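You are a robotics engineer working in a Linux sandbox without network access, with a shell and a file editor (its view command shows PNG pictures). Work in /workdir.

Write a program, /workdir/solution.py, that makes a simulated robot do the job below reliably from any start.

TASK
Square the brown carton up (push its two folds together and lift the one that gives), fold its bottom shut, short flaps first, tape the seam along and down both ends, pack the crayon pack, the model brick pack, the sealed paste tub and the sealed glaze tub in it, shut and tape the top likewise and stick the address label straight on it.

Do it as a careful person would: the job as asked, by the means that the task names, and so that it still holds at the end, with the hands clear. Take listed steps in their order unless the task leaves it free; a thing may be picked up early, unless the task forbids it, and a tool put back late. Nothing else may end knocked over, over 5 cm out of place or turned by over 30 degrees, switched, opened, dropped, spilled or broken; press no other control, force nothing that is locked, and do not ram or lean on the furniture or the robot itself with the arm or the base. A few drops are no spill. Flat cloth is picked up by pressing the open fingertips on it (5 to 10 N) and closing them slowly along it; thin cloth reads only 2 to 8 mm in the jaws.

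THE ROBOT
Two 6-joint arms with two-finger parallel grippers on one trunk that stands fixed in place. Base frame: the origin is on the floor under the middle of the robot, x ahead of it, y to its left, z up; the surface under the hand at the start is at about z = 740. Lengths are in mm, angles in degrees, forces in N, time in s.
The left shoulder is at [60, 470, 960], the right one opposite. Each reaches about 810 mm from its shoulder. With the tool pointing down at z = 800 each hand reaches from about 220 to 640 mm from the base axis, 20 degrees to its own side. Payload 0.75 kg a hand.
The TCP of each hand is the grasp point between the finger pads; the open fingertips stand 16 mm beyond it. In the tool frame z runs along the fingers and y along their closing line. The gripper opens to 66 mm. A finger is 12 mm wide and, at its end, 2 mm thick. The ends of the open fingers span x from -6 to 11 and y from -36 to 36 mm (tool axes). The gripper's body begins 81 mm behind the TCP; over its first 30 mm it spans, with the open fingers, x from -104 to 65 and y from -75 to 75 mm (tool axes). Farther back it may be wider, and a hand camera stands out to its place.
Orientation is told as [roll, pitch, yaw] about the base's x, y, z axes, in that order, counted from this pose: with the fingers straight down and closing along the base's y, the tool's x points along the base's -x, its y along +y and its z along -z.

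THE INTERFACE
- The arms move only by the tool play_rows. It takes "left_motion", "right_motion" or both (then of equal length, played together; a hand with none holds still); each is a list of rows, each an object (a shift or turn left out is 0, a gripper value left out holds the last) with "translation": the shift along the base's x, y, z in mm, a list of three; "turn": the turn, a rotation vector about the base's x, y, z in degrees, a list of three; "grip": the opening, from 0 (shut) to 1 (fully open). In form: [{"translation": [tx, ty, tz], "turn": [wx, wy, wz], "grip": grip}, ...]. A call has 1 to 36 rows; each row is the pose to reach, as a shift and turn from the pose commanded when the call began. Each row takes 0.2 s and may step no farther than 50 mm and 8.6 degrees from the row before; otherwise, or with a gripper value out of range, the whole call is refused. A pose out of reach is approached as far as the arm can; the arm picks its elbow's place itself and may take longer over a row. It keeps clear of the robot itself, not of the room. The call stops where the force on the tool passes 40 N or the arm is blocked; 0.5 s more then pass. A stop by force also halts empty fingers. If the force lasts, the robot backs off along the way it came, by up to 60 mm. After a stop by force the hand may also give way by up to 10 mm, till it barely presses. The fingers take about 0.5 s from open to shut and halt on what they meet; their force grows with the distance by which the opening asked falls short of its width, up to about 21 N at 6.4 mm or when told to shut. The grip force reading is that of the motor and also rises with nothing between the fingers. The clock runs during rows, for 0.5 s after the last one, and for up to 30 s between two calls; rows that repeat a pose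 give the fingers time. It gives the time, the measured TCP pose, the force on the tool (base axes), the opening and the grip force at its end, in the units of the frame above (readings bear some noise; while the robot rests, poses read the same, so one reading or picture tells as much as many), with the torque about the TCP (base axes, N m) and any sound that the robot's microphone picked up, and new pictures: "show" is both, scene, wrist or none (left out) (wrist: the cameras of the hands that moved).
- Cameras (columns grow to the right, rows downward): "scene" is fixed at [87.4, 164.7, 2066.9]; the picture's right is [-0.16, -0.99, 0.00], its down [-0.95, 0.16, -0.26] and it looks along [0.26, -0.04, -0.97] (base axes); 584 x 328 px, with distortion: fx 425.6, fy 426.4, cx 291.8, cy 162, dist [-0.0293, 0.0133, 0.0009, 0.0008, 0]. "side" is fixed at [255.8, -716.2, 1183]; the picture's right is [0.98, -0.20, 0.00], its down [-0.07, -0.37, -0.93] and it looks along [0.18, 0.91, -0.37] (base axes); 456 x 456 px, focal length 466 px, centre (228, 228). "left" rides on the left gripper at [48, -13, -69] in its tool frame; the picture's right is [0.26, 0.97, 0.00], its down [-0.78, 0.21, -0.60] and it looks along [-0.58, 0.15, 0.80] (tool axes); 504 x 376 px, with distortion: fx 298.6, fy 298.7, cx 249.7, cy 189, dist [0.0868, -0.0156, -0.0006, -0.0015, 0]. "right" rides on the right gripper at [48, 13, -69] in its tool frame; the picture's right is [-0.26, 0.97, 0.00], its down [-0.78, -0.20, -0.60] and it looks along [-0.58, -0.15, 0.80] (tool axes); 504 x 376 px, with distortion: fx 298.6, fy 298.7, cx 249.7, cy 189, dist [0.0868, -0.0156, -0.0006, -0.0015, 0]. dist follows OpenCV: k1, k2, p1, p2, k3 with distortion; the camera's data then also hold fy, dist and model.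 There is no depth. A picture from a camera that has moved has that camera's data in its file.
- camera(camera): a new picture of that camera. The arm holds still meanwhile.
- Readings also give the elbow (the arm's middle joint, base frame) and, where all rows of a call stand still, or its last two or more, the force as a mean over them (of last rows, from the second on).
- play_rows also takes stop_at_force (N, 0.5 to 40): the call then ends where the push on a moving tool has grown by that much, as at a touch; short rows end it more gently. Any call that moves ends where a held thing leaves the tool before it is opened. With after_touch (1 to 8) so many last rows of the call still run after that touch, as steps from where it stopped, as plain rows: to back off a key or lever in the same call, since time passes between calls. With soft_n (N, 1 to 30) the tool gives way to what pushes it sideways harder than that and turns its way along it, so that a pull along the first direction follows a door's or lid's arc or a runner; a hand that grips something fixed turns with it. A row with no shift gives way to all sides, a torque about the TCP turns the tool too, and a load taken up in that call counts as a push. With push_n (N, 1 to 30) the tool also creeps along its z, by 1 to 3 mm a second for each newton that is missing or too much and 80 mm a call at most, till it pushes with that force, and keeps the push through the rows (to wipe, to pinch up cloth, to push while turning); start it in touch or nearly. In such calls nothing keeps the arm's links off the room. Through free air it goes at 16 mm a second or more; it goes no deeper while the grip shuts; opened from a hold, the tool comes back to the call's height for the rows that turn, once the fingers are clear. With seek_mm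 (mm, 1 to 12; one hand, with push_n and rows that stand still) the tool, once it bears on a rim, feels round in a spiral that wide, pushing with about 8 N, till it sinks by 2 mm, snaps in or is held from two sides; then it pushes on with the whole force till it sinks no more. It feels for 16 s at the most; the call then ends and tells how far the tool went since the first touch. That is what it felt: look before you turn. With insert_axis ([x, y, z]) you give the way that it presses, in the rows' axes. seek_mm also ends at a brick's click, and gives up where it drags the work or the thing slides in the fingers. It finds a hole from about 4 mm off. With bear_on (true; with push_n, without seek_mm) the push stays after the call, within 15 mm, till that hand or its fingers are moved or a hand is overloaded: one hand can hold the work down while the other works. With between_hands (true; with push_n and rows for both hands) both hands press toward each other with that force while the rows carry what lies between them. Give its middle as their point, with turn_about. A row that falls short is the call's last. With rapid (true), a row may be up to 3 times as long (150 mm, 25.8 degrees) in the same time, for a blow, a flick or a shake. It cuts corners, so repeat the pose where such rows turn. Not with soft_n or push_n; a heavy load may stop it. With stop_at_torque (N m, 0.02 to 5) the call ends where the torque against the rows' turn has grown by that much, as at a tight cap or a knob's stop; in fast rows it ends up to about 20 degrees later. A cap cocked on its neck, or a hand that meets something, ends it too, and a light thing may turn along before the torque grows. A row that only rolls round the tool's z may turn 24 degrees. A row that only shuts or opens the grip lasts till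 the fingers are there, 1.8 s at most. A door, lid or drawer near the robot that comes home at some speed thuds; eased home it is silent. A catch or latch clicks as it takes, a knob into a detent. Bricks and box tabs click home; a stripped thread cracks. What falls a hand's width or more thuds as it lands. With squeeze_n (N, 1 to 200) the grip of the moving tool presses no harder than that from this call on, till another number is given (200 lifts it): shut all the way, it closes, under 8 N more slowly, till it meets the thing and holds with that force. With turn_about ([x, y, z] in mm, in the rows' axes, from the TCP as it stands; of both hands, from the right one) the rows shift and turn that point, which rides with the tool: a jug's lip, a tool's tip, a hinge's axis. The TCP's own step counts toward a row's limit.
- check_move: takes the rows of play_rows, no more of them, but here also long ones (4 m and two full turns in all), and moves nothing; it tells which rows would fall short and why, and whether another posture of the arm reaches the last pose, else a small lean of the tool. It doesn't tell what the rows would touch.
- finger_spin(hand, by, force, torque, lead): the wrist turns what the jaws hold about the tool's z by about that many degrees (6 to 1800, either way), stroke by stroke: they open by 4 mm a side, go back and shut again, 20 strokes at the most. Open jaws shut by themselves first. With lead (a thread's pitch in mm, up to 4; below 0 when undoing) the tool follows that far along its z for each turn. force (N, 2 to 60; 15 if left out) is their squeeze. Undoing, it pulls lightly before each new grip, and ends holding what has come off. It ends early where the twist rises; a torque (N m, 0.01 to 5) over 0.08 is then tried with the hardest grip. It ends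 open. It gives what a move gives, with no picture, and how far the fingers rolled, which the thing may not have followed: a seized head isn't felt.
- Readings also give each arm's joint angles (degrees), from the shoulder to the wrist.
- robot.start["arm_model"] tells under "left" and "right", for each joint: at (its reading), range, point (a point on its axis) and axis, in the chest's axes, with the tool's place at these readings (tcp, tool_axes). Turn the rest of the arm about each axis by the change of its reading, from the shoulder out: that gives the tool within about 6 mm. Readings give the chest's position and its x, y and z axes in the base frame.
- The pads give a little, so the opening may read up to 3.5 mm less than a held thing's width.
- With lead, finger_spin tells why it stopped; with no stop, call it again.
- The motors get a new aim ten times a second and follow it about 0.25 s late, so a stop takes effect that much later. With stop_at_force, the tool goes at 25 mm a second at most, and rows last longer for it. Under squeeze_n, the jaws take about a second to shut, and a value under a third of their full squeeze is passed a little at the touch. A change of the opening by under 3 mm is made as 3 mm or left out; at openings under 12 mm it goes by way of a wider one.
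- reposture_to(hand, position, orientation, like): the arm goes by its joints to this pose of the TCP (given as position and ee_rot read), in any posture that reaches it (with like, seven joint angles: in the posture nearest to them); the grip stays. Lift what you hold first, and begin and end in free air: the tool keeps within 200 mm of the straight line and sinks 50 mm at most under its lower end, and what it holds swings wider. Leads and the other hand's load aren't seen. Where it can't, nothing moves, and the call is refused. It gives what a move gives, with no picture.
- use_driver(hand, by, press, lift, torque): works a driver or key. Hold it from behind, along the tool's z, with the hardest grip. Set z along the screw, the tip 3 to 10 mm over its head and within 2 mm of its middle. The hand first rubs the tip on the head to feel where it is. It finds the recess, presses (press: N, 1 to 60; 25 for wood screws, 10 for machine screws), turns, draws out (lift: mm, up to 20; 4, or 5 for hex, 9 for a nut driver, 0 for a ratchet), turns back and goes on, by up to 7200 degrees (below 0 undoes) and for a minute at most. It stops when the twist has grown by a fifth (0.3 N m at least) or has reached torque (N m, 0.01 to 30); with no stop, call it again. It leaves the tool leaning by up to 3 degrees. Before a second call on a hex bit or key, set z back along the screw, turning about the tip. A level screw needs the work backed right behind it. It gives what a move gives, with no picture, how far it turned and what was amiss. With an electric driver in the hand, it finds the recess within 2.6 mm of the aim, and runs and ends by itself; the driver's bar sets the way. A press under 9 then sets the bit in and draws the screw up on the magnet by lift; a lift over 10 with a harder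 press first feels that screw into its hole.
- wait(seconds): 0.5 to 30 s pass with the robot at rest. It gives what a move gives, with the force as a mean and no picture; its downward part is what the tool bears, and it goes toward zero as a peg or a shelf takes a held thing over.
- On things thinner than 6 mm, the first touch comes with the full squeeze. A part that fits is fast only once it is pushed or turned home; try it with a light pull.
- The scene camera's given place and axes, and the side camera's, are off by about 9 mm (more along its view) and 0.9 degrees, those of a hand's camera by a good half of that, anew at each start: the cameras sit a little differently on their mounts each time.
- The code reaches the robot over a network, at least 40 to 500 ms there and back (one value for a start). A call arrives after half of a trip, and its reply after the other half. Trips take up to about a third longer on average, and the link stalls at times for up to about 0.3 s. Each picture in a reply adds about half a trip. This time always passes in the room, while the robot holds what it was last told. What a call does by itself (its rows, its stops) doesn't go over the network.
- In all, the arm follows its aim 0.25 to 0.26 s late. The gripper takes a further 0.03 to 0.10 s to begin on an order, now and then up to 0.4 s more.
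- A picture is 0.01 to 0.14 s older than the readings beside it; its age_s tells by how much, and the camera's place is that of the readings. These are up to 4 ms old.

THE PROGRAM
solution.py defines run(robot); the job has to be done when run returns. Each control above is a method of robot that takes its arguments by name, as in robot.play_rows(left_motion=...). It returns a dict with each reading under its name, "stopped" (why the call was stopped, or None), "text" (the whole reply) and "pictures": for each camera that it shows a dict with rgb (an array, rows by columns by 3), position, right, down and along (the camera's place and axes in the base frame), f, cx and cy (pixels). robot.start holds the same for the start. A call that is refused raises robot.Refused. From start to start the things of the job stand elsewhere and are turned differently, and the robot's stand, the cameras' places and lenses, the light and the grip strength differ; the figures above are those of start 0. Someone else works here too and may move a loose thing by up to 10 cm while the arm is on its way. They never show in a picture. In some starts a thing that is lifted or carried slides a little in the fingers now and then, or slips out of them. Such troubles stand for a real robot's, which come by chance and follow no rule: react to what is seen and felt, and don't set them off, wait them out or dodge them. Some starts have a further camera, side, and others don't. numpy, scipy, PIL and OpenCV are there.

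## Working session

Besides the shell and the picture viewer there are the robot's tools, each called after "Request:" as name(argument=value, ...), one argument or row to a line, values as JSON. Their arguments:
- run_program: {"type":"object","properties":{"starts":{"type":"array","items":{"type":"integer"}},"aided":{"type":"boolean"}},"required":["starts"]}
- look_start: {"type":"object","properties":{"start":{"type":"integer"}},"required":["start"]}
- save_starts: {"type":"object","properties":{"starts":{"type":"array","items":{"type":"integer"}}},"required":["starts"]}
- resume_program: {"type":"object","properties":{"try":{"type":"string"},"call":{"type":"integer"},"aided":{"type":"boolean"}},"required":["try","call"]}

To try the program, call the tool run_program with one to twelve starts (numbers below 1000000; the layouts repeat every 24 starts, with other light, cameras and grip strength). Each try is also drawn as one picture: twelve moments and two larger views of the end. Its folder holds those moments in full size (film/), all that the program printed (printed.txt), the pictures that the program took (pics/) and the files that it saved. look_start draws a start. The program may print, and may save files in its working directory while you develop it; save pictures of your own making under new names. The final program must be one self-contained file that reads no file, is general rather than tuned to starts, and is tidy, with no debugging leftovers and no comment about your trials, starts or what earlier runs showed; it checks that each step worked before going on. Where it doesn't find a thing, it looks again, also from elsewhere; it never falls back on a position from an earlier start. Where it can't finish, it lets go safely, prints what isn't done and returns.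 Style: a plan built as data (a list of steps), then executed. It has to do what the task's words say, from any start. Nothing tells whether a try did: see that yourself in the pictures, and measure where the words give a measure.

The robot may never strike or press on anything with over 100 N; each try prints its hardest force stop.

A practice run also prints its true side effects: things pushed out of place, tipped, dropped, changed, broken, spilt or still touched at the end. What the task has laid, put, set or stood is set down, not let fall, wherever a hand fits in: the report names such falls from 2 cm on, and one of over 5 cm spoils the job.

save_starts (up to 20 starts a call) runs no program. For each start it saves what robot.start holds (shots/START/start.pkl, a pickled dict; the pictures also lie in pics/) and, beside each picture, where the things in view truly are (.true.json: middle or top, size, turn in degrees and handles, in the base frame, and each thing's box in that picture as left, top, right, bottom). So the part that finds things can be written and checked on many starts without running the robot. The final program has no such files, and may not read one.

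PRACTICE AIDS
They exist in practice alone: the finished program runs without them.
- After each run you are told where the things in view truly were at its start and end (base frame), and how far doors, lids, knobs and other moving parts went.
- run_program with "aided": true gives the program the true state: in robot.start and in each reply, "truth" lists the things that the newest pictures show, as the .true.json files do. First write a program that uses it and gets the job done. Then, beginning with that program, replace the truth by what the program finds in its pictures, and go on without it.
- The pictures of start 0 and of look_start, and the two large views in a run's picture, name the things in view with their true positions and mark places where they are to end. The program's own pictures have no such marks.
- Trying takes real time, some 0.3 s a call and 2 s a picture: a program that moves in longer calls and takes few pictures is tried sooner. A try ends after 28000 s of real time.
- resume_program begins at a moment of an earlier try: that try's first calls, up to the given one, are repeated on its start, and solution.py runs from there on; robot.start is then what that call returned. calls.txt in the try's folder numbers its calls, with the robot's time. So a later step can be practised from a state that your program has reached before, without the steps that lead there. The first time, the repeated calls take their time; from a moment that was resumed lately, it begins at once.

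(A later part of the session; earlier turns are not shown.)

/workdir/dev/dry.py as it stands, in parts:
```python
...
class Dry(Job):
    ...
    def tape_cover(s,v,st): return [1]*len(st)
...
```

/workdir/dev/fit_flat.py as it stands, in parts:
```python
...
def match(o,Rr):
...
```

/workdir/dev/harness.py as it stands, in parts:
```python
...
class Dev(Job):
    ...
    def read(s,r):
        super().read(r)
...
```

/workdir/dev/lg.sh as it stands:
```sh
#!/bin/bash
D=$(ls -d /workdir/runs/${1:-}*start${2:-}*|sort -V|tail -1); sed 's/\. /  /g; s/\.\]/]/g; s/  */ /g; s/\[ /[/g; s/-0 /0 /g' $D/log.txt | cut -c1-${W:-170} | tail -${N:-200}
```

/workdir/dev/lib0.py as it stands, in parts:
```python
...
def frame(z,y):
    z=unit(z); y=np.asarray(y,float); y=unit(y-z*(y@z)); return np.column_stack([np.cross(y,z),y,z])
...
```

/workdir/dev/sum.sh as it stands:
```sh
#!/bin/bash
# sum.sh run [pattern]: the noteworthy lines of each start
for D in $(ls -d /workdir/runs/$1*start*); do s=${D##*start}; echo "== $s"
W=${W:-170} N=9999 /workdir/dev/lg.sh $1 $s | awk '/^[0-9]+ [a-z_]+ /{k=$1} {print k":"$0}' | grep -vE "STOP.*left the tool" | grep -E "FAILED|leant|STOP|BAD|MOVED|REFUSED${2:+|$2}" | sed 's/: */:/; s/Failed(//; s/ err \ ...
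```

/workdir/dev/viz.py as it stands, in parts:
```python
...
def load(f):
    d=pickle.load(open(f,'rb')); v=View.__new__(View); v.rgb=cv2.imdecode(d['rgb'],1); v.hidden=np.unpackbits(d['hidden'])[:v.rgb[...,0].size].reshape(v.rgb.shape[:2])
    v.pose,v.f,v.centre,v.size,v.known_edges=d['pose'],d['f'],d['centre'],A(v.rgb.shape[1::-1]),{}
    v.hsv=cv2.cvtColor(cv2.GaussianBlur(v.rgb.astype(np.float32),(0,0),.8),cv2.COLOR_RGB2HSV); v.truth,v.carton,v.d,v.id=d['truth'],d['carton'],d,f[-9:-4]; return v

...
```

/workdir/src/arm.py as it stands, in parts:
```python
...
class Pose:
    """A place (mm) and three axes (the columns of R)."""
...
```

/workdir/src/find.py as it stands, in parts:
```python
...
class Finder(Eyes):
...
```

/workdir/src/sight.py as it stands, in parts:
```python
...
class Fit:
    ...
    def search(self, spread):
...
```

Request:
run_program(
  starts=[297,307,308,309,310,311,312],
  aided=true,
)

```text
start 297: the program ran to its end; ended at 2637 s after 1295 calls; force stops 0; side effects: none; picture: runs/123_start297/film.png
truly, at the start (base frame, mm): brown carton middle [505.0, -17.0, 742.0], turned -86.0 degrees; crayon pack middle [481.0, 194.0, 758.0], turned 102.0 degrees; brown carton inside top [460.0, -20.0, 818.0], turned -86.0 degrees; model brick pack middle [374.0, 262.0, 765.0], turned 102.0 degrees; sealed paste tub middle [398.0, 155.0, 768.0], turned 102.0 degrees; sealed glaze tub middle [458.0, 299.0, 767.0], turned 102.0 degrees; address label middle [599.0, 303.0, 815.0], turned -73.0 degrees; brown carton front bottom flap middle [416.0, -23.0, 742.0], turned to 0.0 degrees (shut 90.0, open 0.0); brown carton left bottom flap middle [417.0, 12.0, 748.0], turned to 0.0 degrees (shut 90.0, open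 0.0); brown carton back bottom flap middle [427.0, -173.0, 751.0], turned to 0.0 degrees (shut 90.0, open 0.0); brown carton right bottom flap middle [433.0, -207.0, 744.0], turned to -0.0 degrees (shut 90.0, open 0.0); brown carton left wall middle [502.0, 18.0, 748.0], turned to 2.0 degrees (shut 90.0, open 0.0); brown carton back wall middle [515.0, -166.0, 751.0], turned to 178.0 degrees (shut 90.0, open 0.0); order parts board middle [429.0, 223.0, 744.0], turned 102.0 degrees; brown carton left top flap middle [587.0, 24.0, 748.0], turned to 0.0 degrees (shut 90.0, open 0.0); brown carton front top flap middle [593.0, -10.0, 742.0], turned to 0.0 degrees (shut 90.0, open 0.0)
truly, at the end (base frame, mm): brown carton middle [489.0, -98.0, 792.0], turned -69.0 degrees; crayon pack middle [396.0, -82.0, 757.0], turned -69.0 degrees; brown carton inside top [417.0, -125.0, 748.0], turned -69.0 degrees; model brick pack middle [457.0, -136.0, 763.0], turned 23.0 degrees; sealed paste tub middle [385.0, -164.0, 766.0], turned 95.0 degrees; sealed glaze tub middle [453.0, -86.0, 765.0], turned 153.0 degrees; address label middle [383.0, -143.0, 845.0], turned -159.0 degrees; brown carton right top flap middle [443.0, -198.0, 838.0], turned to 91.7 degrees (shut 90.0, open 0.0); brown carton back top flap middle [383.0, -145.0, 843.0], turned to 89.9 degrees (shut 90.0, open 0.0); brown carton right wall middle [457.0, -233.0, 792.0], turned to 87.5 degrees (shut 90.0, open 0.0); brown carton back wall middle [347.0, -158.0, 792.0], turned to 92.5 degrees (shut 90.0, open 0.0); order parts board middle [429.0, 223.0, 744.0], turned 102.0 degrees; brown carton right bottom flap middle [443.0, -198.0, 745.0], turned to 89.7 degrees (shut 90.0, open 0.0); brown carton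 front top flap middle [453.0, -112.0, 843.0], turned to 90.2 degrees (shut 90.0, open 0.0); red tape gun middle [558.0, -337.0, 769.0], turned -5.0 degrees; brown carton back bottom flap middle [383.0, -145.0, 742.0], turned to 90.0 degrees (shut 90.0, open 0.0)
truly, parts that move: brown carton front bottom flap turns from 90 (shut) to 0 (open) degrees: 0 at the start, -0.6 to 90.4 on the way, 90 at the end; brown carton left bottom flap turns from 90 (shut) to 0 (open) degrees: 0 at the start, 0 to 150.9 on the way, 89.7 at the end; brown carton back bottom flap turns from 90 (shut) to 0 (open) degrees: 0 at the start, -2.3 to 90.5 on the way, 90 at the end; brown carton right bottom flap turns from 90 (shut) to 0 (open) degrees: -0 at the start, -0 to 163.9 on the way, 89.7 at the end; brown carton left wall turns from 90 (shut) to 0 (open) degrees: 2 at the start, 2 to 135 on the way, 87.5 at the end; brown carton back wall turns from 90 (shut) to 0 (open) degrees: 178 at the start, 45 to 178 on the way, 92.5 at the end; brown carton left top flap turns from 90 (shut) to 0 (open) degrees: 0 at the start, 0 to 153.6 on the way, 90.5 at the end; brown carton front top flap turns from 90 (shut) to 0 (open) degrees: 0 at the start, -115.3 to 90.4 on the way, 90.2 at the end
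check_tape: the tape does not cover the seam and both ends
The carton is packed, taped and labelled.

start 307: the program ran to its end; ended at 2347 s after 1057 calls; force stops 0; side effects: none; picture: runs/123_start307/film.png
truly, at the start (base frame, mm): brown carton middle [476.0, -50.0, 742.0], turned -89.0 degrees; crayon pack middle [398.0, 283.0, 758.0], turned -84.0 degrees; brown carton inside top [431.0, -51.0, 818.0], turned -89.0 degrees; model brick pack middle [497.0, 203.0, 765.0], turned -84.0 degrees; sealed paste tub middle [485.0, 312.0, 768.0], turned -84.0 degrees; sealed glaze tub middle [409.0, 176.0, 767.0], turned -84.0 degrees; address label middle [626.0, 292.0, 815.0], turned -98.0 degrees; order parts board middle [447.0, 248.0, 744.0], turned -84.0 degrees; brown carton front bottom flap middle [387.0, -52.0, 742.0], turned to 0.0 degrees (shut 90.0, open 0.0); brown carton left bottom flap middle [390.0, -17.0, 748.0], turned to 0.0 degrees (shut 90.0, open 0.0); brown carton back bottom flap middle [390.0, -202.0, 751.0], turned to 0.0 degrees (shut 90.0, open 0.0); brown carton right bottom flap middle [394.0, -237.0, 744.0], turned to -0.0 degrees (shut 90.0, open 0.0); brown carton left wall middle [475.0, -15.0, 748.0], turned to 2.0 degrees (shut 90.0, open 0.0); label feeder middle [651.0, 288.0, 777.0], turned -98.0 degrees; brown carton back wall middle [479.0, -200.0, 751.0], turned to 178.0 degrees (shut 90.0, open 0.0); brown carton right wall middle [479.0, -235.0, 744.0], turned to 2.0 degrees (shut 90.0, open 0.0)
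truly, at the end (base frame, mm): brown carton middle [486.0, -97.0, 792.0], turned -69.0 degrees; crayon pack middle [393.0, -79.0, 757.0], turned 110.0 degrees; brown carton inside top [415.0, -124.0, 748.0], turned -69.0 degrees; model brick pack middle [451.0, -135.0, 763.0], turned 21.0 degrees; sealed paste tub middle [380.0, -163.0, 766.0], turned 131.0 degrees; sealed glaze tub middle [451.0, -85.0, 765.0], turned 99.0 degrees; address label middle [380.0, -142.0, 845.0], turned -160.0 degrees; brown carton right top flap middle [440.0, -197.0, 838.0], turned to 91.7 degrees (shut 90.0, open 0.0); red tape gun middle [488.0, -400.0, 769.0], turned -18.0 degrees; brown carton right wall middle [455.0, -232.0, 792.0], turned to 87.7 degrees (shut 90.0, open 0.0); brown carton back top flap middle [380.0, -143.0, 843.0], turned to 89.9 degrees (shut 90.0, open 0.0); brown carton back wall middle [345.0, -157.0, 792.0], turned to 92.3 degrees (shut 90.0, open 0.0); order parts board middle [447.0, 248.0, 744.0], turned -84.0 degrees; brown carton right bottom flap middle [440.0, -197.0, 745.0], turned to 89.7 degrees (shut 90.0, open 0.0); brown carton front top flap middle [451.0, -111.0, 843.0], turned to 90.2 degrees (shut 90.0, open 0.0); brown carton back bottom flap middle [380.0, -143.0, 742.0], turned to 90.0 degrees (shut 90.0, open 0.0)
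truly, parts that move: brown carton front bottom flap turns from 90 (shut) to 0 (open) degrees: 0 at the start, -8.1 to 90.4 on the way, 90 at the end; brown carton left bottom flap turns from 90 (shut) to 0 (open) degrees: 0 at the start, 0 to 151.6 on the way, 89.7 at the end; brown carton back bottom flap turns from 90 (shut) to 0 (open) degrees: 0 at the start, -3 to 90.4 on the way, 90 at the end; brown carton right bottom flap turns from 90 (shut) to 0 (open) degrees: -0 at the start, -0 to 155.4 on the way, 89.7 at the end; brown carton left wall turns from 90 (shut) to 0 (open) degrees: 2 at the start, 2 to 135 on the way, 87.7 at the end; brown carton back wall turns from 90 (shut) to 0 (open) degrees: 178 at the start, 45 to 178 on the way, 92.3 at the end; brown carton right wall turns from 90 (shut) to 0 (open) degrees: 2 at the start, 2 to 135 on the way, 87.7 at the end; brown carton left top flap turns from 90 (shut) to 0 (open) degrees: 0 at the start, -0.2 to 151.8 on the way, 89.9 at the end
The carton is packed, taped and labelled.

start 308: the program ran to its end; ended at 2390 s after 1076 calls; force stops 0; side effects: none; picture: runs/123_start308/film.png
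truly, at the start (base frame, mm): crayon pack middle [502.0, 292.0, 758.0], turned 168.0 degrees; brown carton inside top [441.0, -27.0, 818.0], turned -112.0 degrees; model brick pack middle [395.0, 223.0, 765.0], turned 168.0 degrees; sealed paste tub middle [503.0, 200.0, 768.0], turned 168.0 degrees; sealed glaze tub middle [396.0, 315.0, 767.0], turned 168.0 degrees; address label middle [629.0, 245.0, 815.0], turned -90.0 degrees; order parts board middle [454.0, 257.0, 744.0], turned 168.0 degrees; brown carton back bottom flap middle [345.0, -150.0, 751.0], turned to 0.0 degrees (shut 90.0, open 0.0); brown carton right bottom flap middle [335.0, -184.0, 744.0], turned to -0.0 degrees (shut 90.0, open 0.0); brown carton front bottom flap middle [400.0, -10.0, 742.0], turned to 0.0 degrees (shut 90.0, open 0.0); brown carton left bottom flap middle [417.0, 21.0, 748.0], turned to 0.0 degrees (shut 90.0, open 0.0); brown carton back wall middle [427.0, -183.0, 751.0], turned to 178.0 degrees (shut 90.0, open 0.0); brown carton right wall middle [414.0, -215.0, 744.0], turned to 2.0 degrees (shut 90.0, open 0.0); brown carton left wall middle [496.0, -11.0, 748.0], turned to 2.0 degrees (shut 90.0, open 0.0); brown carton back top flap middle [510.0, -216.0, 751.0], turned to 0.0 degrees (shut 90.0, open 0.0); label feeder middle [655.0, 245.0, 777.0], turned -90.0 degrees
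truly, at the end (base frame, mm): brown carton middle [484.0, -97.0, 792.0], turned -67.0 degrees; crayon pack middle [389.0, -80.0, 757.0], turned 112.0 degrees; brown carton inside top [414.0, -127.0, 748.0], turned -67.0 degrees; model brick pack middle [453.0, -136.0, 763.0], turned -155.0 degrees; sealed paste tub middle [382.0, -167.0, 766.0], turned -170.0 degrees; sealed glaze tub middle [448.0, -87.0, 765.0], turned -144.0 degrees; address label middle [382.0, -145.0, 845.0], turned -157.0 degrees; brown carton right top flap middle [442.0, -198.0, 834.0], turned to 98.3 degrees (shut 90.0, open 0.0); brown carton back top flap middle [380.0, -147.0, 843.0], turned to 90.0 degrees (shut 90.0, open 0.0); brown carton right wall middle [458.0, -232.0, 792.0], turned to 87.7 degrees (shut 90.0, open 0.0); brown carton back wall middle [345.0, -162.0, 792.0], turned to 92.3 degrees (shut 90.0, open 0.0); red tape gun middle [515.0, -394.0, 769.0], turned -26.0 degrees; order parts board middle [454.0, 257.0, 744.0], turned 168.0 degrees; brown carton right bottom flap middle [442.0, -198.0, 745.0], turned to 89.7 degrees (shut 90.0, open 0.0); brown carton front top flap middle [449.0, -112.0, 843.0], turned to 90.4 degrees (shut 90.0, open 0.0); brown carton back bottom flap middle [380.0, -147.0, 742.0], turned to 90.0 degrees (shut 90.0, open 0.0)
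truly, parts that move: brown carton back bottom flap turns from 90 (shut) to 0 (open) degrees: 0 at the start, -2.4 to 90.6 on the way, 90 at the end; brown carton right bottom flap turns from 90 (shut) to 0 (open) degrees: -0 at the start, -0 to 165 on the way, 89.7 at the end; brown carton front bottom flap turns from 90 (shut) to 0 (open) degrees: 0 at the start, -0.8 to 90.5 on the way, 90 at the end; brown carton left bottom flap turns from 90 (shut) to 0 (open) degrees: 0 at the start, 0 to 157.1 on the way, 89.7 at the end; brown carton back wall turns from 90 (shut) to 0 (open) degrees: 178 at the start, 45 to 178 on the way, 92.3 at the end; brown carton right wall turns from 90 (shut) to 0 (open) degrees: 2 at the start, 2 to 135 on the way, 87.7 at the end; brown carton left wall turns from 90 (shut) to 0 (open) degrees: 2 at the start, 2 to 135 on the way, 87.7 at the end; brown carton back top flap turns from 90 (shut) to 0 (open) degrees: 0 at the start, -116.1 to 90.6 on the way, 90 at the end
The carton is packed, taped and labelled.

start 309: the program ran to its end; ended at 2546 s after 1102 calls; force stops 0; side effects: none; picture: runs/123_start309/film.png
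truly, at the start (base frame, mm): crayon pack middle [422.0, 294.0, 758.0], turned -87.0 degrees; brown carton inside top [423.0, -35.0, 818.0], turned -103.0 degrees; model brick pack middle [517.0, 210.0, 765.0], turned -87.0 degrees; sealed paste tub middle [510.0, 319.0, 768.0], turned -87.0 degrees; sealed glaze tub middle [428.0, 186.0, 767.0], turned -87.0 degrees; address label middle [632.0, 270.0, 815.0], turned -108.0 degrees; brown carton front bottom flap middle [380.0, -25.0, 742.0], turned to 0.0 degrees (shut 90.0, open 0.0); brown carton left bottom flap middle [392.0, 8.0, 748.0], turned to 0.0 degrees (shut 90.0, open 0.0); brown carton back bottom flap middle [346.0, -171.0, 751.0], turned to 0.0 degrees (shut 90.0, open 0.0); order parts board middle [469.0, 257.0, 744.0], turned -87.0 degrees; brown carton left wall middle [475.0, -11.0, 748.0], turned to 2.0 degrees (shut 90.0, open 0.0); brown carton back wall middle [432.0, -191.0, 751.0], turned to 178.0 degrees (shut 90.0, open 0.0); brown carton right bottom flap middle [342.0, -206.0, 744.0], turned to -0.0 degrees (shut 90.0, open 0.0); brown carton right wall middle [424.0, -226.0, 744.0], turned to 2.0 degrees (shut 90.0, open 0.0); label feeder middle [656.0, 262.0, 777.0], turned -108.0 degrees; brown carton left top flap middle [558.0, -31.0, 748.0], turned to 0.0 degrees (shut 90.0, open 0.0)
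truly, at the end (base frame, mm): brown carton middle [488.0, -95.0, 792.0], turned -67.0 degrees; crayon pack middle [391.0, -76.0, 757.0], turned 112.0 degrees; brown carton inside top [417.0, -124.0, 748.0], turned -67.0 degrees; model brick pack middle [456.0, -136.0, 763.0], turned 25.0 degrees; sealed paste tub middle [386.0, -165.0, 766.0], turned 133.0 degrees; sealed glaze tub middle [451.0, -84.0, 765.0], turned 98.0 degrees; address label middle [384.0, -143.0, 845.0], turned -158.0 degrees; brown carton right top flap middle [446.0, -196.0, 833.0], turned to 98.9 degrees (shut 90.0, open 0.0); brown carton back top flap middle [384.0, -145.0, 843.0], turned to 90.1 degrees (shut 90.0, open 0.0); brown carton right wall middle [462.0, -230.0, 792.0], turned to 87.7 degrees (shut 90.0, open 0.0); brown carton back wall middle [349.0, -160.0, 792.0], turned to 92.3 degrees (shut 90.0, open 0.0); order parts board middle [469.0, 257.0, 744.0], turned -87.0 degrees; red tape gun middle [548.0, -378.0, 769.0], turned -8.0 degrees; brown carton right bottom flap middle [445.0, -196.0, 745.0], turned to 89.7 degrees (shut 90.0, open 0.0); brown carton front top flap middle [453.0, -109.0, 843.0], turned to 90.3 degrees (shut 90.0, open 0.0); folded t-shirt middle [520.0, -663.0, 771.0], turned -89.0 degrees
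truly, parts that move: brown carton front bottom flap turns from 90 (shut) to 0 (open) degrees: 0 at the start, -8.2 to 90.4 on the way, 90 at the end; brown carton left bottom flap turns from 90 (shut) to 0 (open) degrees: 0 at the start, 0 to 154.7 on the way, 89.7 at the end; brown carton back bottom flap turns from 90 (shut) to 0 (open) degrees: 0 at the start, -3 to 90.4 on the way, 90 at the end; brown carton left wall turns from 90 (shut) to 0 (open) degrees: 2 at the start, 2 to 135 on the way, 87.7 at the end; brown carton back wall turns from 90 (shut) to 0 (open) degrees: 178 at the start, 45 to 178 on the way, 92.3 at the end; brown carton right bottom flap turns from 90 (shut) to 0 (open) degrees: -0 at the start, -0 to 155.9 on the way, 89.7 at the end; brown carton right wall turns from 90 (shut) to 0 (open) degrees: 2 at the start, 2 to 135 on the way, 87.7 at the end; brown carton left top flap turns from 90 (shut) to 0 (open) degrees: 0 at the start, -0.2 to 153.6 on the way, 92.7 at the end
The carton is packed, taped and labelled.

start 310: the program ran to its end; ended at 2241 s after 1107 calls; force stops 0; side effects: none; picture: runs/123_start310/film.png
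truly, at the start (base frame, mm): brown carton middle [395.0, -10.0, 742.0], turned -90.0 degrees; crayon pack middle [305.0, 290.0, 758.0], turned -90.0 degrees; brown carton inside top [350.0, -10.0, 818.0], turned -90.0 degrees; model brick pack middle [395.0, 200.0, 765.0], turned -90.0 degrees; sealed paste tub middle [395.0, 310.0, 768.0], turned -90.0 degrees; sealed glaze tub middle [305.0, 182.0, 767.0], turned -90.0 degrees; address label middle [529.0, 245.0, 815.0], turned -90.0 degrees; brown carton left bottom flap middle [310.0, 25.0, 748.0], turned to 0.0 degrees (shut 90.0, open 0.0); brown carton front bottom flap middle [306.0, -10.0, 742.0], turned to 0.0 degrees (shut 90.0, open 0.0); order parts board middle [350.0, 250.0, 744.0], turned -90.0 degrees; brown carton back bottom flap middle [306.0, -160.0, 751.0], turned to 0.0 degrees (shut 90.0, open 0.0); brown carton left wall middle [395.0, 25.0, 748.0], turned to 2.0 degrees (shut 90.0, open 0.0); brown carton back wall middle [395.0, -160.0, 751.0], turned to 178.0 degrees (shut 90.0, open 0.0); brown carton right bottom flap middle [310.0, -195.0, 744.0], turned to -0.0 degrees (shut 90.0, open 0.0); label feeder middle [555.0, 245.0, 777.0], turned -90.0 degrees; brown carton right wall middle [395.0, -195.0, 744.0], turned to 2.0 degrees (shut 90.0, open 0.0)
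truly, at the end (base frame, mm): brown carton middle [486.0, -87.0, 792.0], turned -69.0 degrees; crayon pack middle [390.0, -68.0, 757.0], turned 109.0 degrees; brown carton inside top [414.0, -114.0, 748.0], turned -69.0 degrees; model brick pack middle [453.0, -124.0, 763.0], turned 22.0 degrees; sealed paste tub middle [383.0, -152.0, 766.0], turned 125.0 degrees; sealed glaze tub middle [444.0, -78.0, 765.0], turned 93.0 degrees; address label middle [379.0, -132.0, 845.0], turned -159.0 degrees; red tape gun middle [424.0, -398.0, 769.0], turned -2.0 degrees; brown carton right top flap middle [440.0, -187.0, 833.0], turned to 99.1 degrees (shut 90.0, open 0.0); brown carton right wall middle [455.0, -222.0, 792.0], turned to 87.7 degrees (shut 90.0, open 0.0); order parts board middle [350.0, 250.0, 744.0], turned -90.0 degrees; brown carton back top flap middle [380.0, -134.0, 843.0], turned to 90.2 degrees (shut 90.0, open 0.0); brown carton back wall middle [345.0, -147.0, 792.0], turned to 92.3 degrees (shut 90.0, open 0.0); folded t-shirt middle [420.0, -663.0, 771.0], turned -89.0 degrees; folded t-shirt middle [428.0, -658.0, 750.0], turned -91.0 degrees; brown carton right bottom flap middle [440.0, -186.0, 745.0], turned to 89.7 degrees (shut 90.0, open 0.0)
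truly, parts that move: brown carton left bottom flap turns from 90 (shut) to 0 (open) degrees: 0 at the start, -0.1 to 158.2 on the way, 89.7 at the end; brown carton front bottom flap turns from 90 (shut) to 0 (open) degrees: 0 at the start, -7.4 to 90.5 on the way, 90 at the end; brown carton back bottom flap turns from 90 (shut) to 0 (open) degrees: 0 at the start, -2.5 to 90.6 on the way, 90 at the end; brown carton left wall turns from 90 (shut) to 0 (open) degrees: 2 at the start, 2 to 135 on the way, 87.7 at the end; brown carton back wall turns from 90 (shut) to 0 (open) degrees: 178 at the start, 45 to 178 on the way, 92.3 at the end; brown carton right bottom flap turns from 90 (shut) to 0 (open) degrees: -0 at the start, -0 to 163.9 on the way, 89.7 at the end; brown carton right wall turns from 90 (shut) to 0 (open) degrees: 2 at the start, 2 to 135 on the way, 87.7 at the end; brown carton left top flap turns from 90 (shut) to 0 (open) degrees: 0 at the start, 0 to 150.9 on the way, 89.9 at the end
pack: the crayon pack is no longer where it was
The carton is packed, taped and labelled.

start 311: the program ran to its end; ended at 2253 s after 1088 calls; force stops 0; side effects: none; picture: runs/123_start311/film.png
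truly, at the start (base frame, mm): brown carton middle [395.0, -10.0, 742.0], turned -90.0 degrees; crayon pack middle [305.0, 290.0, 758.0], turned -90.0 degrees; brown carton inside top [350.0, -10.0, 818.0], turned -90.0 degrees; model brick pack middle [395.0, 200.0, 765.0], turned -90.0 degrees; sealed paste tub middle [395.0, 310.0, 768.0], turned -90.0 degrees; sealed glaze tub middle [305.0, 182.0, 767.0], turned -90.0 degrees; address label middle [529.0, 245.0, 815.0], turned -90.0 degrees; brown carton left bottom flap middle [310.0, 25.0, 748.0], turned to 0.0 degrees (shut 90.0, open 0.0); brown carton front bottom flap middle [306.0, -10.0, 742.0], turned to 0.0 degrees (shut 90.0, open 0.0); brown carton left wall middle [395.0, 25.0, 748.0], turned to 2.0 degrees (shut 90.0, open 0.0); brown carton back bottom flap middle [306.0, -160.0, 751.0], turned to 0.0 degrees (shut 90.0, open 0.0); order parts board middle [350.0, 250.0, 744.0], turned -90.0 degrees; brown carton back wall middle [395.0, -160.0, 751.0], turned to 178.0 degrees (shut 90.0, open 0.0); brown carton right bottom flap middle [310.0, -195.0, 744.0], turned to -0.0 degrees (shut 90.0, open 0.0); brown carton left top flap middle [480.0, 25.0, 748.0], turned to 0.0 degrees (shut 90.0, open 0.0); brown carton right wall middle [395.0, -195.0, 744.0], turned to 2.0 degrees (shut 90.0, open 0.0)
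truly, at the end (base frame, mm): brown carton middle [489.0, -98.0, 792.0], turned -70.0 degrees; crayon pack middle [396.0, -79.0, 757.0], turned 109.0 degrees; brown carton inside top [417.0, -125.0, 748.0], turned -70.0 degrees; model brick pack middle [456.0, -135.0, 763.0], turned 22.0 degrees; sealed paste tub middle [384.0, -162.0, 766.0], turned 124.0 degrees; sealed glaze tub middle [454.0, -85.0, 765.0], turned 93.0 degrees; address label middle [380.0, -141.0, 845.0], turned -160.0 degrees; red tape gun middle [422.0, -402.0, 769.0], turned -1.0 degrees; brown carton right top flap middle [442.0, -197.0, 835.0], turned to 96.4 degrees (shut 90.0, open 0.0); order parts board middle [350.0, 250.0, 744.0], turned -90.0 degrees; brown carton right wall middle [456.0, -233.0, 792.0], turned to 87.8 degrees (shut 90.0, open 0.0); brown carton back top flap middle [382.0, -143.0, 843.0], turned to 90.1 degrees (shut 90.0, open 0.0); brown carton back wall middle [347.0, -157.0, 792.0], turned to 92.2 degrees (shut 90.0, open 0.0); folded t-shirt middle [420.0, -663.0, 771.0], turned -89.0 degrees; folded t-shirt middle [428.0, -658.0, 750.0], turned -91.0 degrees; brown carton right bottom flap middle [442.0, -197.0, 745.0], turned to 89.7 degrees (shut 90.0, open 0.0)
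truly, parts that move: brown carton left bottom flap turns from 90 (shut) to 0 (open) degrees: 0 at the start, 0 to 157.7 on the way, 89.7 at the end; brown carton front bottom flap turns from 90 (shut) to 0 (open) degrees: 0 at the start, -0.4 to 90.4 on the way, 90 at the end; brown carton left wall turns from 90 (shut) to 0 (open) degrees: 2 at the start, 2 to 135 on the way, 87.8 at the end; brown carton back bottom flap turns from 90 (shut) to 0 (open) degrees: 0 at the start, -2.6 to 90.5 on the way, 90 at the end; brown carton back wall turns from 90 (shut) to 0 (open) degrees: 178 at the start, 45 to 178 on the way, 92.2 at the end; brown carton right bottom flap turns from 90 (shut) to 0 (open) degrees: -0 at the start, -0 to 157.3 on the way, 89.7 at the end; brown carton left top flap turns from 90 (shut) to 0 (open) degrees: 0 at the start, 0 to 150.1 on the way, 89.9 at the end; brown carton right wall turns from 90 (shut) to 0 (open) degrees: 2 at the start, 2 to 135 on the way, 87.8 at the end
The carton is packed, taped and labelled.

start 312: the program ran to its end; ended at 2429 s after 1121 calls; force stops 0; side effects: none; picture: runs/123_start312/film.png
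truly, at the start (base frame, mm): brown carton middle [404.0, 14.0, 742.0], turned -119.0 degrees; crayon pack middle [320.0, 333.0, 758.0], turned -97.0 degrees; brown carton inside top [365.0, 36.0, 818.0], turned -119.0 degrees; model brick pack middle [400.0, 233.0, 765.0], turned -97.0 degrees; sealed paste tub middle [412.0, 342.0, 768.0], turned -97.0 degrees; sealed glaze tub middle [308.0, 226.0, 767.0], turned -97.0 degrees; address label middle [532.0, 363.0, 815.0], turned -101.0 degrees; brown carton back wall middle [330.0, -116.0, 751.0], turned to 178.0 degrees (shut 90.0, open 0.0); brown carton back bottom flap middle [253.0, -73.0, 751.0], turned to 0.0 degrees (shut 90.0, open 0.0); brown carton left wall middle [421.0, 45.0, 748.0], turned to 2.0 degrees (shut 90.0, open 0.0); brown carton front bottom flap middle [326.0, 58.0, 742.0], turned to 0.0 degrees (shut 90.0, open 0.0); order parts board middle [361.0, 288.0, 744.0], turned -97.0 degrees; brown carton left bottom flap middle [347.0, 86.0, 748.0], turned to 0.0 degrees (shut 90.0, open 0.0); brown carton back top flap middle [408.0, -160.0, 751.0], turned to 0.0 degrees (shut 90.0, open 0.0); brown carton front top flap middle [481.0, -30.0, 742.0], turned to 0.0 degrees (shut 90.0, open 0.0); brown carton left top flap middle [495.0, 3.0, 748.0], turned to 0.0 degrees (shut 90.0, open 0.0)
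truly, at the end (base frame, mm): brown carton middle [495.0, -85.0, 792.0], turned -68.0 degrees; crayon pack middle [401.0, -68.0, 757.0], turned 111.0 degrees; brown carton inside top [424.0, -114.0, 748.0], turned -68.0 degrees; model brick pack middle [462.0, -124.0, 763.0], turned 25.0 degrees; sealed paste tub middle [393.0, -154.0, 765.0], turned 116.0 degrees; sealed glaze tub middle [458.0, -74.0, 765.0], turned -48.0 degrees; address label middle [390.0, -130.0, 845.0], turned -158.0 degrees; red tape gun middle [426.0, -325.0, 769.0], turned -7.0 degrees; order parts board middle [361.0, 288.0, 744.0], turned -97.0 degrees; folded t-shirt middle [420.0, -613.0, 771.0], turned -89.0 degrees; brown carton right top flap middle [452.0, -186.0, 834.0], turned to 97.7 degrees (shut 90.0, open 0.0); brown carton back top flap middle [390.0, -134.0, 843.0], turned to 90.1 degrees (shut 90.0, open 0.0); brown carton right wall middle [467.0, -220.0, 792.0], turned to 87.8 degrees (shut 90.0, open 0.0); folded t-shirt middle [429.0, -608.0, 750.0], turned -91.0 degrees; brown carton back wall middle [355.0, -148.0, 792.0], turned to 92.2 degrees (shut 90.0, open 0.0); label feeder middle [558.0, 358.0, 777.0], turned -101.0 degrees
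truly, parts that move: brown carton back wall turns from 90 (shut) to 0 (open) degrees: 178 at the start, 45 to 178 on the way, 92.2 at the end; brown carton back bottom flap turns from 90 (shut) to 0 (open) degrees: 0 at the start, -3.8 to 90.4 on the way, 90 at the end; brown carton left wall turns from 90 (shut) to 0 (open) degrees: 2 at the start, 2 to 135 on the way, 87.8 at the end; brown carton front bottom flap turns from 90 (shut) to 0 (open) degrees: 0 at the start, -8.4 to 90.4 on the way, 90 at the end; brown carton left bottom flap turns from 90 (shut) to 0 (open) degrees: 0 at the start, 0 to 152 on the way, 89.7 at the end; brown carton back top flap turns from 90 (shut) to 0 (open) degrees: 0 at the start, -118.2 to 90.5 on the way, 90.1 at the end; brown carton front top flap turns from 90 (shut) to 0 (open) degrees: 0 at the start, -112.1 to 90.4 on the way, 90.2 at the end; brown carton left top flap turns from 90 (shut) to 0 (open) degrees: 0 at the start, -0.5 to 151.8 on the way, 91.5 at the end
The carton is packed, taped and labelled.
```

```bash
cd /workdir; dev/sum.sh 123 " label \[| tape \[|TEXT|packing [-0-3]" | cut -c1-200
```

```text
== 297
14:tape [0.59, 0.6, 0.58, 0.59, 0.6, 0.58, 0.67, 0.62, 0.65, 0.7, 0.75, 0.79, 0.8, 0.83, 1.14, 1.09, 1.04, 1.03, 0.55, 0.0]
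14:tape [0.66, 0.6, 0.58, 0.59, 0.6, 0.58, 0.67, 0.62, 0.65, 0.7, 0.75, 0.79, 0.8, 0.83, 1.14, 1.09, 1.04, 1.03, 0.55, 0.01]
14:tape [0.89, 0.81, 0.83, 0.83, 0.83, 0.81, 0.77, 0.78, 0.76, 0.76, 0.75, 0.79, 0.8, 0.83, 1.14, 1.1, 1.04, 1.1, 0.55, 0.01]
14:FAILED @474 'the tape does not cover the seam and both ends') check_tape:443
14:tape [0.82, 0.61, 0.59, 0.6, 0.59, 0.61, 0.66, 0.64, 0.65, 0.71, 0.74, 0.8, 0.8, 0.87, 1.07, 1.11, 1.09, 1.01, 0.95, 0.97]
18:packing 3.74 12.0 [0 0 0] [29.8 0 26 ] lean 0.00
21:packing 11.1 12.0 [0 -24 0] [0.1 0 41.6] lean 0.00
31:tape [0.41, 0.72, 0.72, 0.7, 0.69, 0.73, 0.68, 0.68, 0.69, 0.72, 0.76, 0.81, 0.79, 0.84, 0.95, 0.93, 0.87, 0.94, 0.94, 0.92]
35:label [-1 37.5 52.3] 0.38 0.99
== 307
14:tape [0.86, 0.58, 0.6, 0.63, 0.59, 0.59, 0.61, 0.63, 0.69, 0.7, 0.69, 0.76, 0.76, 0.79, 1.05, 1.04, 1.04, 1.06, 1.02, 0.99]
18:packing 3.75 12.0 [0 0 0] [29.8 0 26 ] lean 0.00
20:packing 13.9 12.0 [0 -18 0] [0.8 0 42.6] lean 0.00
31:tape [0.87, 0.75, 0.75, 0.72, 0.74, 0.8, 0.72, 0.72, 0.75, 0.72, 0.71, 0.72, 0.73, 0.71, 0.97, 0.91, 0.99, 0.97, 1.06, 1.03]
35:label [-0.3 38.5 52.3] -0.42 0.99
== 308
14:tape [0.82, 0.6, 0.66, 0.61, 0.62, 0.71, 0.8, 0.76, 0.62, 0.7, 0.71, 0.71, 0.71, 0.67, 1.07, 1.1, 1.05, 1.19, 1.06, 1.02]
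18:packing 3.76 12.0 [0 0 0] [29.8 0 26 ] lean 0.00
20:packing 13.9 12.0 [0 -18 0] [0.8 0 42.6] lean 0.00
21:packing 10.8 12.0 [0 -24 0] [0.1 0 41.6] lean 0.00
31:tape [0.94, 0.76, 0.76, 0.73, 0.72, 0.67, 0.68, 0.66, 0.66, 0.65, 0.7, 0.73, 0.74, 0.73, 1.04, 1.01, 0.93, 1.13, 0.9, 1.04]
35:label [-0.2 36.8 52.3] -0.24 0.96
== 309
14:tape [0.71, 0.59, 0.62, 0.63, 0.6, 0.61, 0.62, 0.6, 0.62, 0.63, 0.68, 0.72, 0.69, 0.65, 1.09, 1.04, 0.99, 0.99, 0.98, 0.98]
18:packing 3.78 12.0 [0 0 0] [29.8 0 26 ] lean 0.00
20:packing 13.8 12.0 [0 -18 0] [0.8 0 42.6] lean 0.00
21:packing 12.2 12.0 [0 -24 0] [0.1 0 41.6] lean 0.00
31:tape [0.31, 0.69, 0.68, 0.7, 0.66, 0.63, 0.63, 0.64, 0.65, 0.69, 0.7, 0.68, 0.69, 0.73, 1.01, 1.02, 0.95, 0.97, 0.95, 0.91]
35:label [-0.6 37.7 52.3] -0.46 1.00
== 310
14:tape [0.69, 0.59, 0.58, 0.57, 0.64, 0.79, 0.81, 0.83, 0.77, 0.75, 0.65, 0.66, 0.67, 0.66, 1.07, 1.01, 0.95, 1.13, 1.02, 1.07]
18:packing 3.76 12.0 [0 0 0] [29.8 0 26 ] lean 0.00
18:MOVED 548 crayon pack [305.0, 290.0, 758.0] [317.0, 262.0, 758.0] 0.00
18:FAILED @548 'the crayon pack is no longer where it was') pack:556 take_item:525 confirm:78 confirm:59
18:packing 3.31 9.74 [0 0 0] [29.8 0 26 ] lean 0.00
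20:packing 13.9 12.0 [0 -18 0] [0.8 0 42.6] lean 0.00
21:packing 10.4 12.0 [0 -24 0] [0.1 0 41.6] lean 0.00
31:tape [0.81, 0.71, 0.7, 0.69, 0.67, 0.75, 0.65, 0.71, 0.67, 0.67, 0.65, 0.69, 0.67, 0.75, 0.96, 0.93, 0.93, 1.11, 1.21, 1.16]
35:label [0.3 38.8 52.3] -0.36 1.00
== 311
14:tape [0.73, 0.62, 0.64, 0.61, 0.68, 0.81, 0.9, 0.87, 0.82, 0.78, 0.74, 0.73, 0.72, 0.73, 1.12, 1.11, 1.1, 1.18, 1.12, 1.12]
18:packing 3.77 12.0 [0 0 0] [29.8 0 26 ] lean 0.00
20:packing 13.9 12.0 [0 -18 0] [0.8 0 42.6] lean 0.00
21:packing 10.6 12.0 [0 -24 0] [0.1 0 41.6] lean 0.00
31:tape [0.83, 0.77, 0.77, 0.77, 0.73, 0.82, 0.72, 0.71, 0.69, 0.69, 0.7, 0.69, 0.69, 0.76, 0.99, 0.91, 0.97, 1.21, 1.16, 1.16]
35:label [1.1 38.9 52.3] 0.06 0.98
== 312
14:tape [0.85, 0.68, 0.7, 0.68, 0.67, 0.64, 0.78, 0.75, 0.83, 0.73, 0.75, 0.72, 0.75, 0.68, 1.22, 1.25, 1.25, 1.13, 1.1, 1.12]
18:packing 3.81 12.0 [0 0 0] [29.8 0 26 ] lean 0.00
20:packing 13.9 12.0 [0 -18 0] [0.8 0 42.6] lean 0.00
21:packing 10.6 12.0 [0 -24 0] [0.1 0 41.6] lean 0.00
31:tape [0.84, 0.8, 0.77, 0.76, 0.75, 0.84, 0.86, 0.67, 0.65, 0.65, 0.71, 0.7, 0.74, 0.81, 1.04, 1.04, 1.07, 1.17, 1.15, 1.11]
35:label [1.7 37.2 52.3] 0.12 1.00
```

```bash
cd /workdir; cat dev/viz.py | head -60; cat dev/sv.py; cat > dev/an_len.py <<'E'
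import sys; sys.path.insert(0,'/workdir/dev')
import os; os.chdir('/workdir/tmp')
from harness import *
import glob
for run in sorted(sum((glob.glob('/workdir/runs/%s_start*'%r) for r in sys.argv[1:]),[])):
    L=open(run+'/log.txt').read().splitlines(); marks=[(l.split()[0],int(re.search(r'@(\d+)',l)[1])) for l in L if re.match(r'(\d+|None) \w+.*@',l)]
    files=sorted(glob.glob(run+'/v*.pkl')); out=[]
    for (k,a),(_,b) in zip(marks,marks[1:]):
        if k not in('14','31'): continue
        best={}
        fs=[f for f in files if a<=int(f[-9:-5])<=b and f[-5]!='s']
        for f in fs[2:]:
            v=load(f); frame=v.d['carton'].pose if hasattr(v,'d') else pickle.load(open(f,'rb'))['carton'].pose
            for end in(-1,1):
                downs=np.arange(8,75,1.); c=list(Finder.tape_cover(None,v,[frame@Pose([end*LENGTH/2,0,TOP-d],ry(end*90)) for d in downs]))
                if None not in c[:50]: best.setdefault(end,next((d for d,x in zip(downs,c) if x is None or x<.45),99))
        out.append('%s:%s'%(k,[int(best.get(e,-1)) for e in(-1,1)]))
    g=[t for t in (pickle.load(open(f,'rb'))['truth'].get('red tape gun') for f in files[::6]+files[-6:]) if t and t['centre'][2]<772]
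    print(run[-12:],*out,'gun',A(g[-1]['centre'])-g[0]['centre'],g[0]['yaw'],g[-1]['yaw'])
E
python3 dev/an_len.py 121 123
```

```text
import sys; sys.path.insert(0,'/workdir/src')
from things import *
import pickle,glob,time
np.set_printoptions(suppress=True,linewidth=200,precision=1)
def draw(edges,lines,blocks=(),text='',flip=False,k=1,pts=True,im=None):
    v=edges.view; im=v.rgb[:,:,::-1].copy(); im[v.hidden>0]=im[v.hidden>0]//2+[60,0,0]
    im=cv2.resize(im,None,fx=k,fy=k,interpolation=cv2.INTER_CUBIC); S=lambda p:np.rint((p+.5)*k-.5).astype(int)
    if pts:
        p=S(edges.points[1:]).clip(0,A(im.shape[1::-1])-1); im[p[:,1],p[:,0]]=(255,255,255)
    n,s,nm=dots_on(v,lines,list(blocks)); px=v.project(spots(lines,n,s)); d=edges.misses(px,nm)[1]
    for p,e in zip(S(px),d): cv2.circle(im,(int(p[0]),int(p[1])),1,(0,255,0) if e<1.5 else (255,0,255),-1)
    if flip: im=np.ascontiguousarray(im[::-1,::-1])
    cv2.putText(im,text,(4,14),0,.5,(0,255,255),1); return im
def sheet(tiles,cols,scale=1,name='/workdir/m.png'):
    h=max(t.shape[0] for t in tiles); w=max(t.shape[1] for t in tiles); W=np.zeros((h*-(-len(tiles)//cols),w*cols,3),np.uint8)
    for i,t in enumerate(tiles): W[i//cols*h:i//cols*h+t.shape[0],i%cols*w:i%cols*w+t.shape[1]]=t
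    cv2.imwrite(name,cv2.resize(W,None,fx=scale,fy=scale,interpolation=cv2.INTER_AREA))
def mount0(h):
    s=1 if h=='left' else -1
    al=unit([-0.5765,0.152*s,0.8028]); return Pose([48.1,-12.8*s,-69.7],axes(al,np.cross(al,[0.2556*s,0.9668,0])))
HAND_LENS=dict(f=298.6,fy=298.7,cx=249.7,cy=189.0,dist=[0.0868,-0.0156,-0.0006,-0.0015,0])
def true_carton(now,prev=None):
    obs=[]; c=Carton(Pose(),90,prev.flaps if prev else None); c.opening=prev.opening if prev else 90
    for n,t in now.items():
        w=n.split()[2:]
        if not n.startswith('brown carton') or 'now' not in t: continue
        if w[1]=='wall': c.opening=180-t['now'] if w[0]=='back' else t['now']; obs.append((w[0],None,t))
        else: c.flaps[w[0],w[1]]=t['now']; obs.append((w[0],w[1],t))
    if len(obs)<2: return None
    def pts():
        return A([p for w,e,t in obs for F in [c.flap(w,e) if e else c.wall(w)] for p in ([F([0,0,38]),F.p] if e else [F([0,1.65,0])])])
    P=pts(); Q=A([p for w,e,t in obs for p in ([t['centre'],t['pivot']] if e else [t['centre']])],float)
    if len(P)<3: return None
    R=Rotation.align_vectors(Q-Q.mean(0),P-P.mean(0))[0].as_matrix(); c.pose=Pose(Q.mean(0)-R@P.mean(0),R); c.rms=np.abs(pts()-Q).max(); c.seen={(w,e) for w,e,t in obs}; return c
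def load(f):
    d=pickle.load(open(f,'rb')); v=View.__new__(View); v.rgb=cv2.imdecode(d['rgb'],1); v.hidden=np.unpackbits(d['hidden'])[:v.rgb[...,0].size].reshape(v.rgb.shape[:2])
    v.pose,v.f,v.centre,v.size,v.known_edges=d['pose'],d['f'],d['centre'],A(v.rgb.shape[1::-1]),{}
    v.hsv=cv2.cvtColor(cv2.GaussianBlur(v.rgb.astype(np.float32),(0,0),.8),cv2.COLOR_RGB2HSV); v.truth,v.carton,v.d,v.id=d['truth'],d['carton'],d,f[-9:-4]; return v

NAMES={'crayon pack':'crayon pack','model brick pack':'model brick pack','paste tub':'sealed paste tub','glaze tub':'sealed glaze tub','tape gun':'red tape gun','label':'address label'}
def true_pose(n,t):
    P=Pose(t['centre'],rz(t['yaw']+(90 if n=='label' else 0)))
    return P@Pose([141.5,-50.5,0]) if n=='tape gun' else P
def draw_body(v,B,P,flip=True,text='',k=1):
    im=v.rgb[:,:,::-1].copy(); im[v.hidden>0]=im[v.hidden>0]//2+[60,0,0]; im=cv2.resize(im,None,fx=k,fy=k,interpolation=cv2.INTER_CUBIC)
    for tint,pts in B.parts:
        L=outline(v,P(pts)); n,s,nm=dots_on(v,L,[]); px=v.project(spots(L,n,s)); d=v.edges(tint).misses(px,nm)[1]
        for p,e in zip(np.rint((px+.5)*k-.5),d): cv2.circle(im,(int(p[0]),int(p[1])),1,(0,255,0) if e<1.5 else (255,0,255),-1)
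    if flip: im=np.ascontiguousarray(im[::-1,::-1])
    cv2.putText(im,text,(4,14),0,.5,(0,255,255),1); return im
"""sv.py run cols scale ids... : show saved views"""
import sys; sys.path.insert(0,'/workdir/dev')
from viz import *
import eyes
D=sorted(glob.glob('/workdir/runs/%s*'%sys.argv[1]))[0] if '_' not in sys.argv[1] else '/workdir/runs/'+sys.argv[1]
T=[]
for i in sys.argv[4:]:
  for f in sorted(glob.glob(D+'/v*%s*.pkl'%i.rjust(4,'0'))):
    v=load(f); im=v.rgb[:,:,::-1].copy(); im=np.ascontiguousarray(im[::-1,::-1]) if v.id[-1]!='s' else im; cv2.putText(im,v.id,(4,14),0,.5,(0,255,255),1); T.append(im)
sheet(T,int(sys.argv[2]),float(sys.argv[3]))
121_start288 14:[61, 63] gun [4. 5. 0.] -4.0 2.0
121_start292 14:[62, 61] 31:[99, 99] gun [-1. -6.  0.] -6.0 -9.0
121_start295 14:[61, 61] 31:[99, 99] gun [-1. -7.  0.] -10.0 -11.0
121_start299 14:[61, 61] 31:[99, 99] gun [ 8. -1.  0.] 15.0 10.0
121_start300 14:[61, 43] 31:[99, 64] gun [0. 0. 0.] -8.0 -8.0
121_start302 14:[62, 60] 31:[99, 99] gun [ 5. -6.  0.] 0.0 -5.0
123_start297 14:[60, 23] 14:[61, 63] 31:[99, 99] gun [ 2. -3.  0.] -4.0 -5.0
123_start307 14:[60, 62] 31:[99, 99] gun [-9. -4.  0.] -19.0 -18.0
123_start308 14:[58, 62] 31:[99, 99] gun [-6. -8.  0.] -19.0 -25.0
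123_start309 14:[59, 62] 31:[99, 99] gun [-1. -4.  0.] -5.0 -7.0
123_start310 14:[62, 62] 31:[99, 99] gun [ 3. -3.  0.] 0.0 -2.0
123_start311 14:[60, 62] 31:[99, 99] gun [0. 0. 0.] 0.0 0.0
123_start312 14:[62, 61] 31:[99, 99] gun [ 12. -11.   0.] -4.0 -7.0
```

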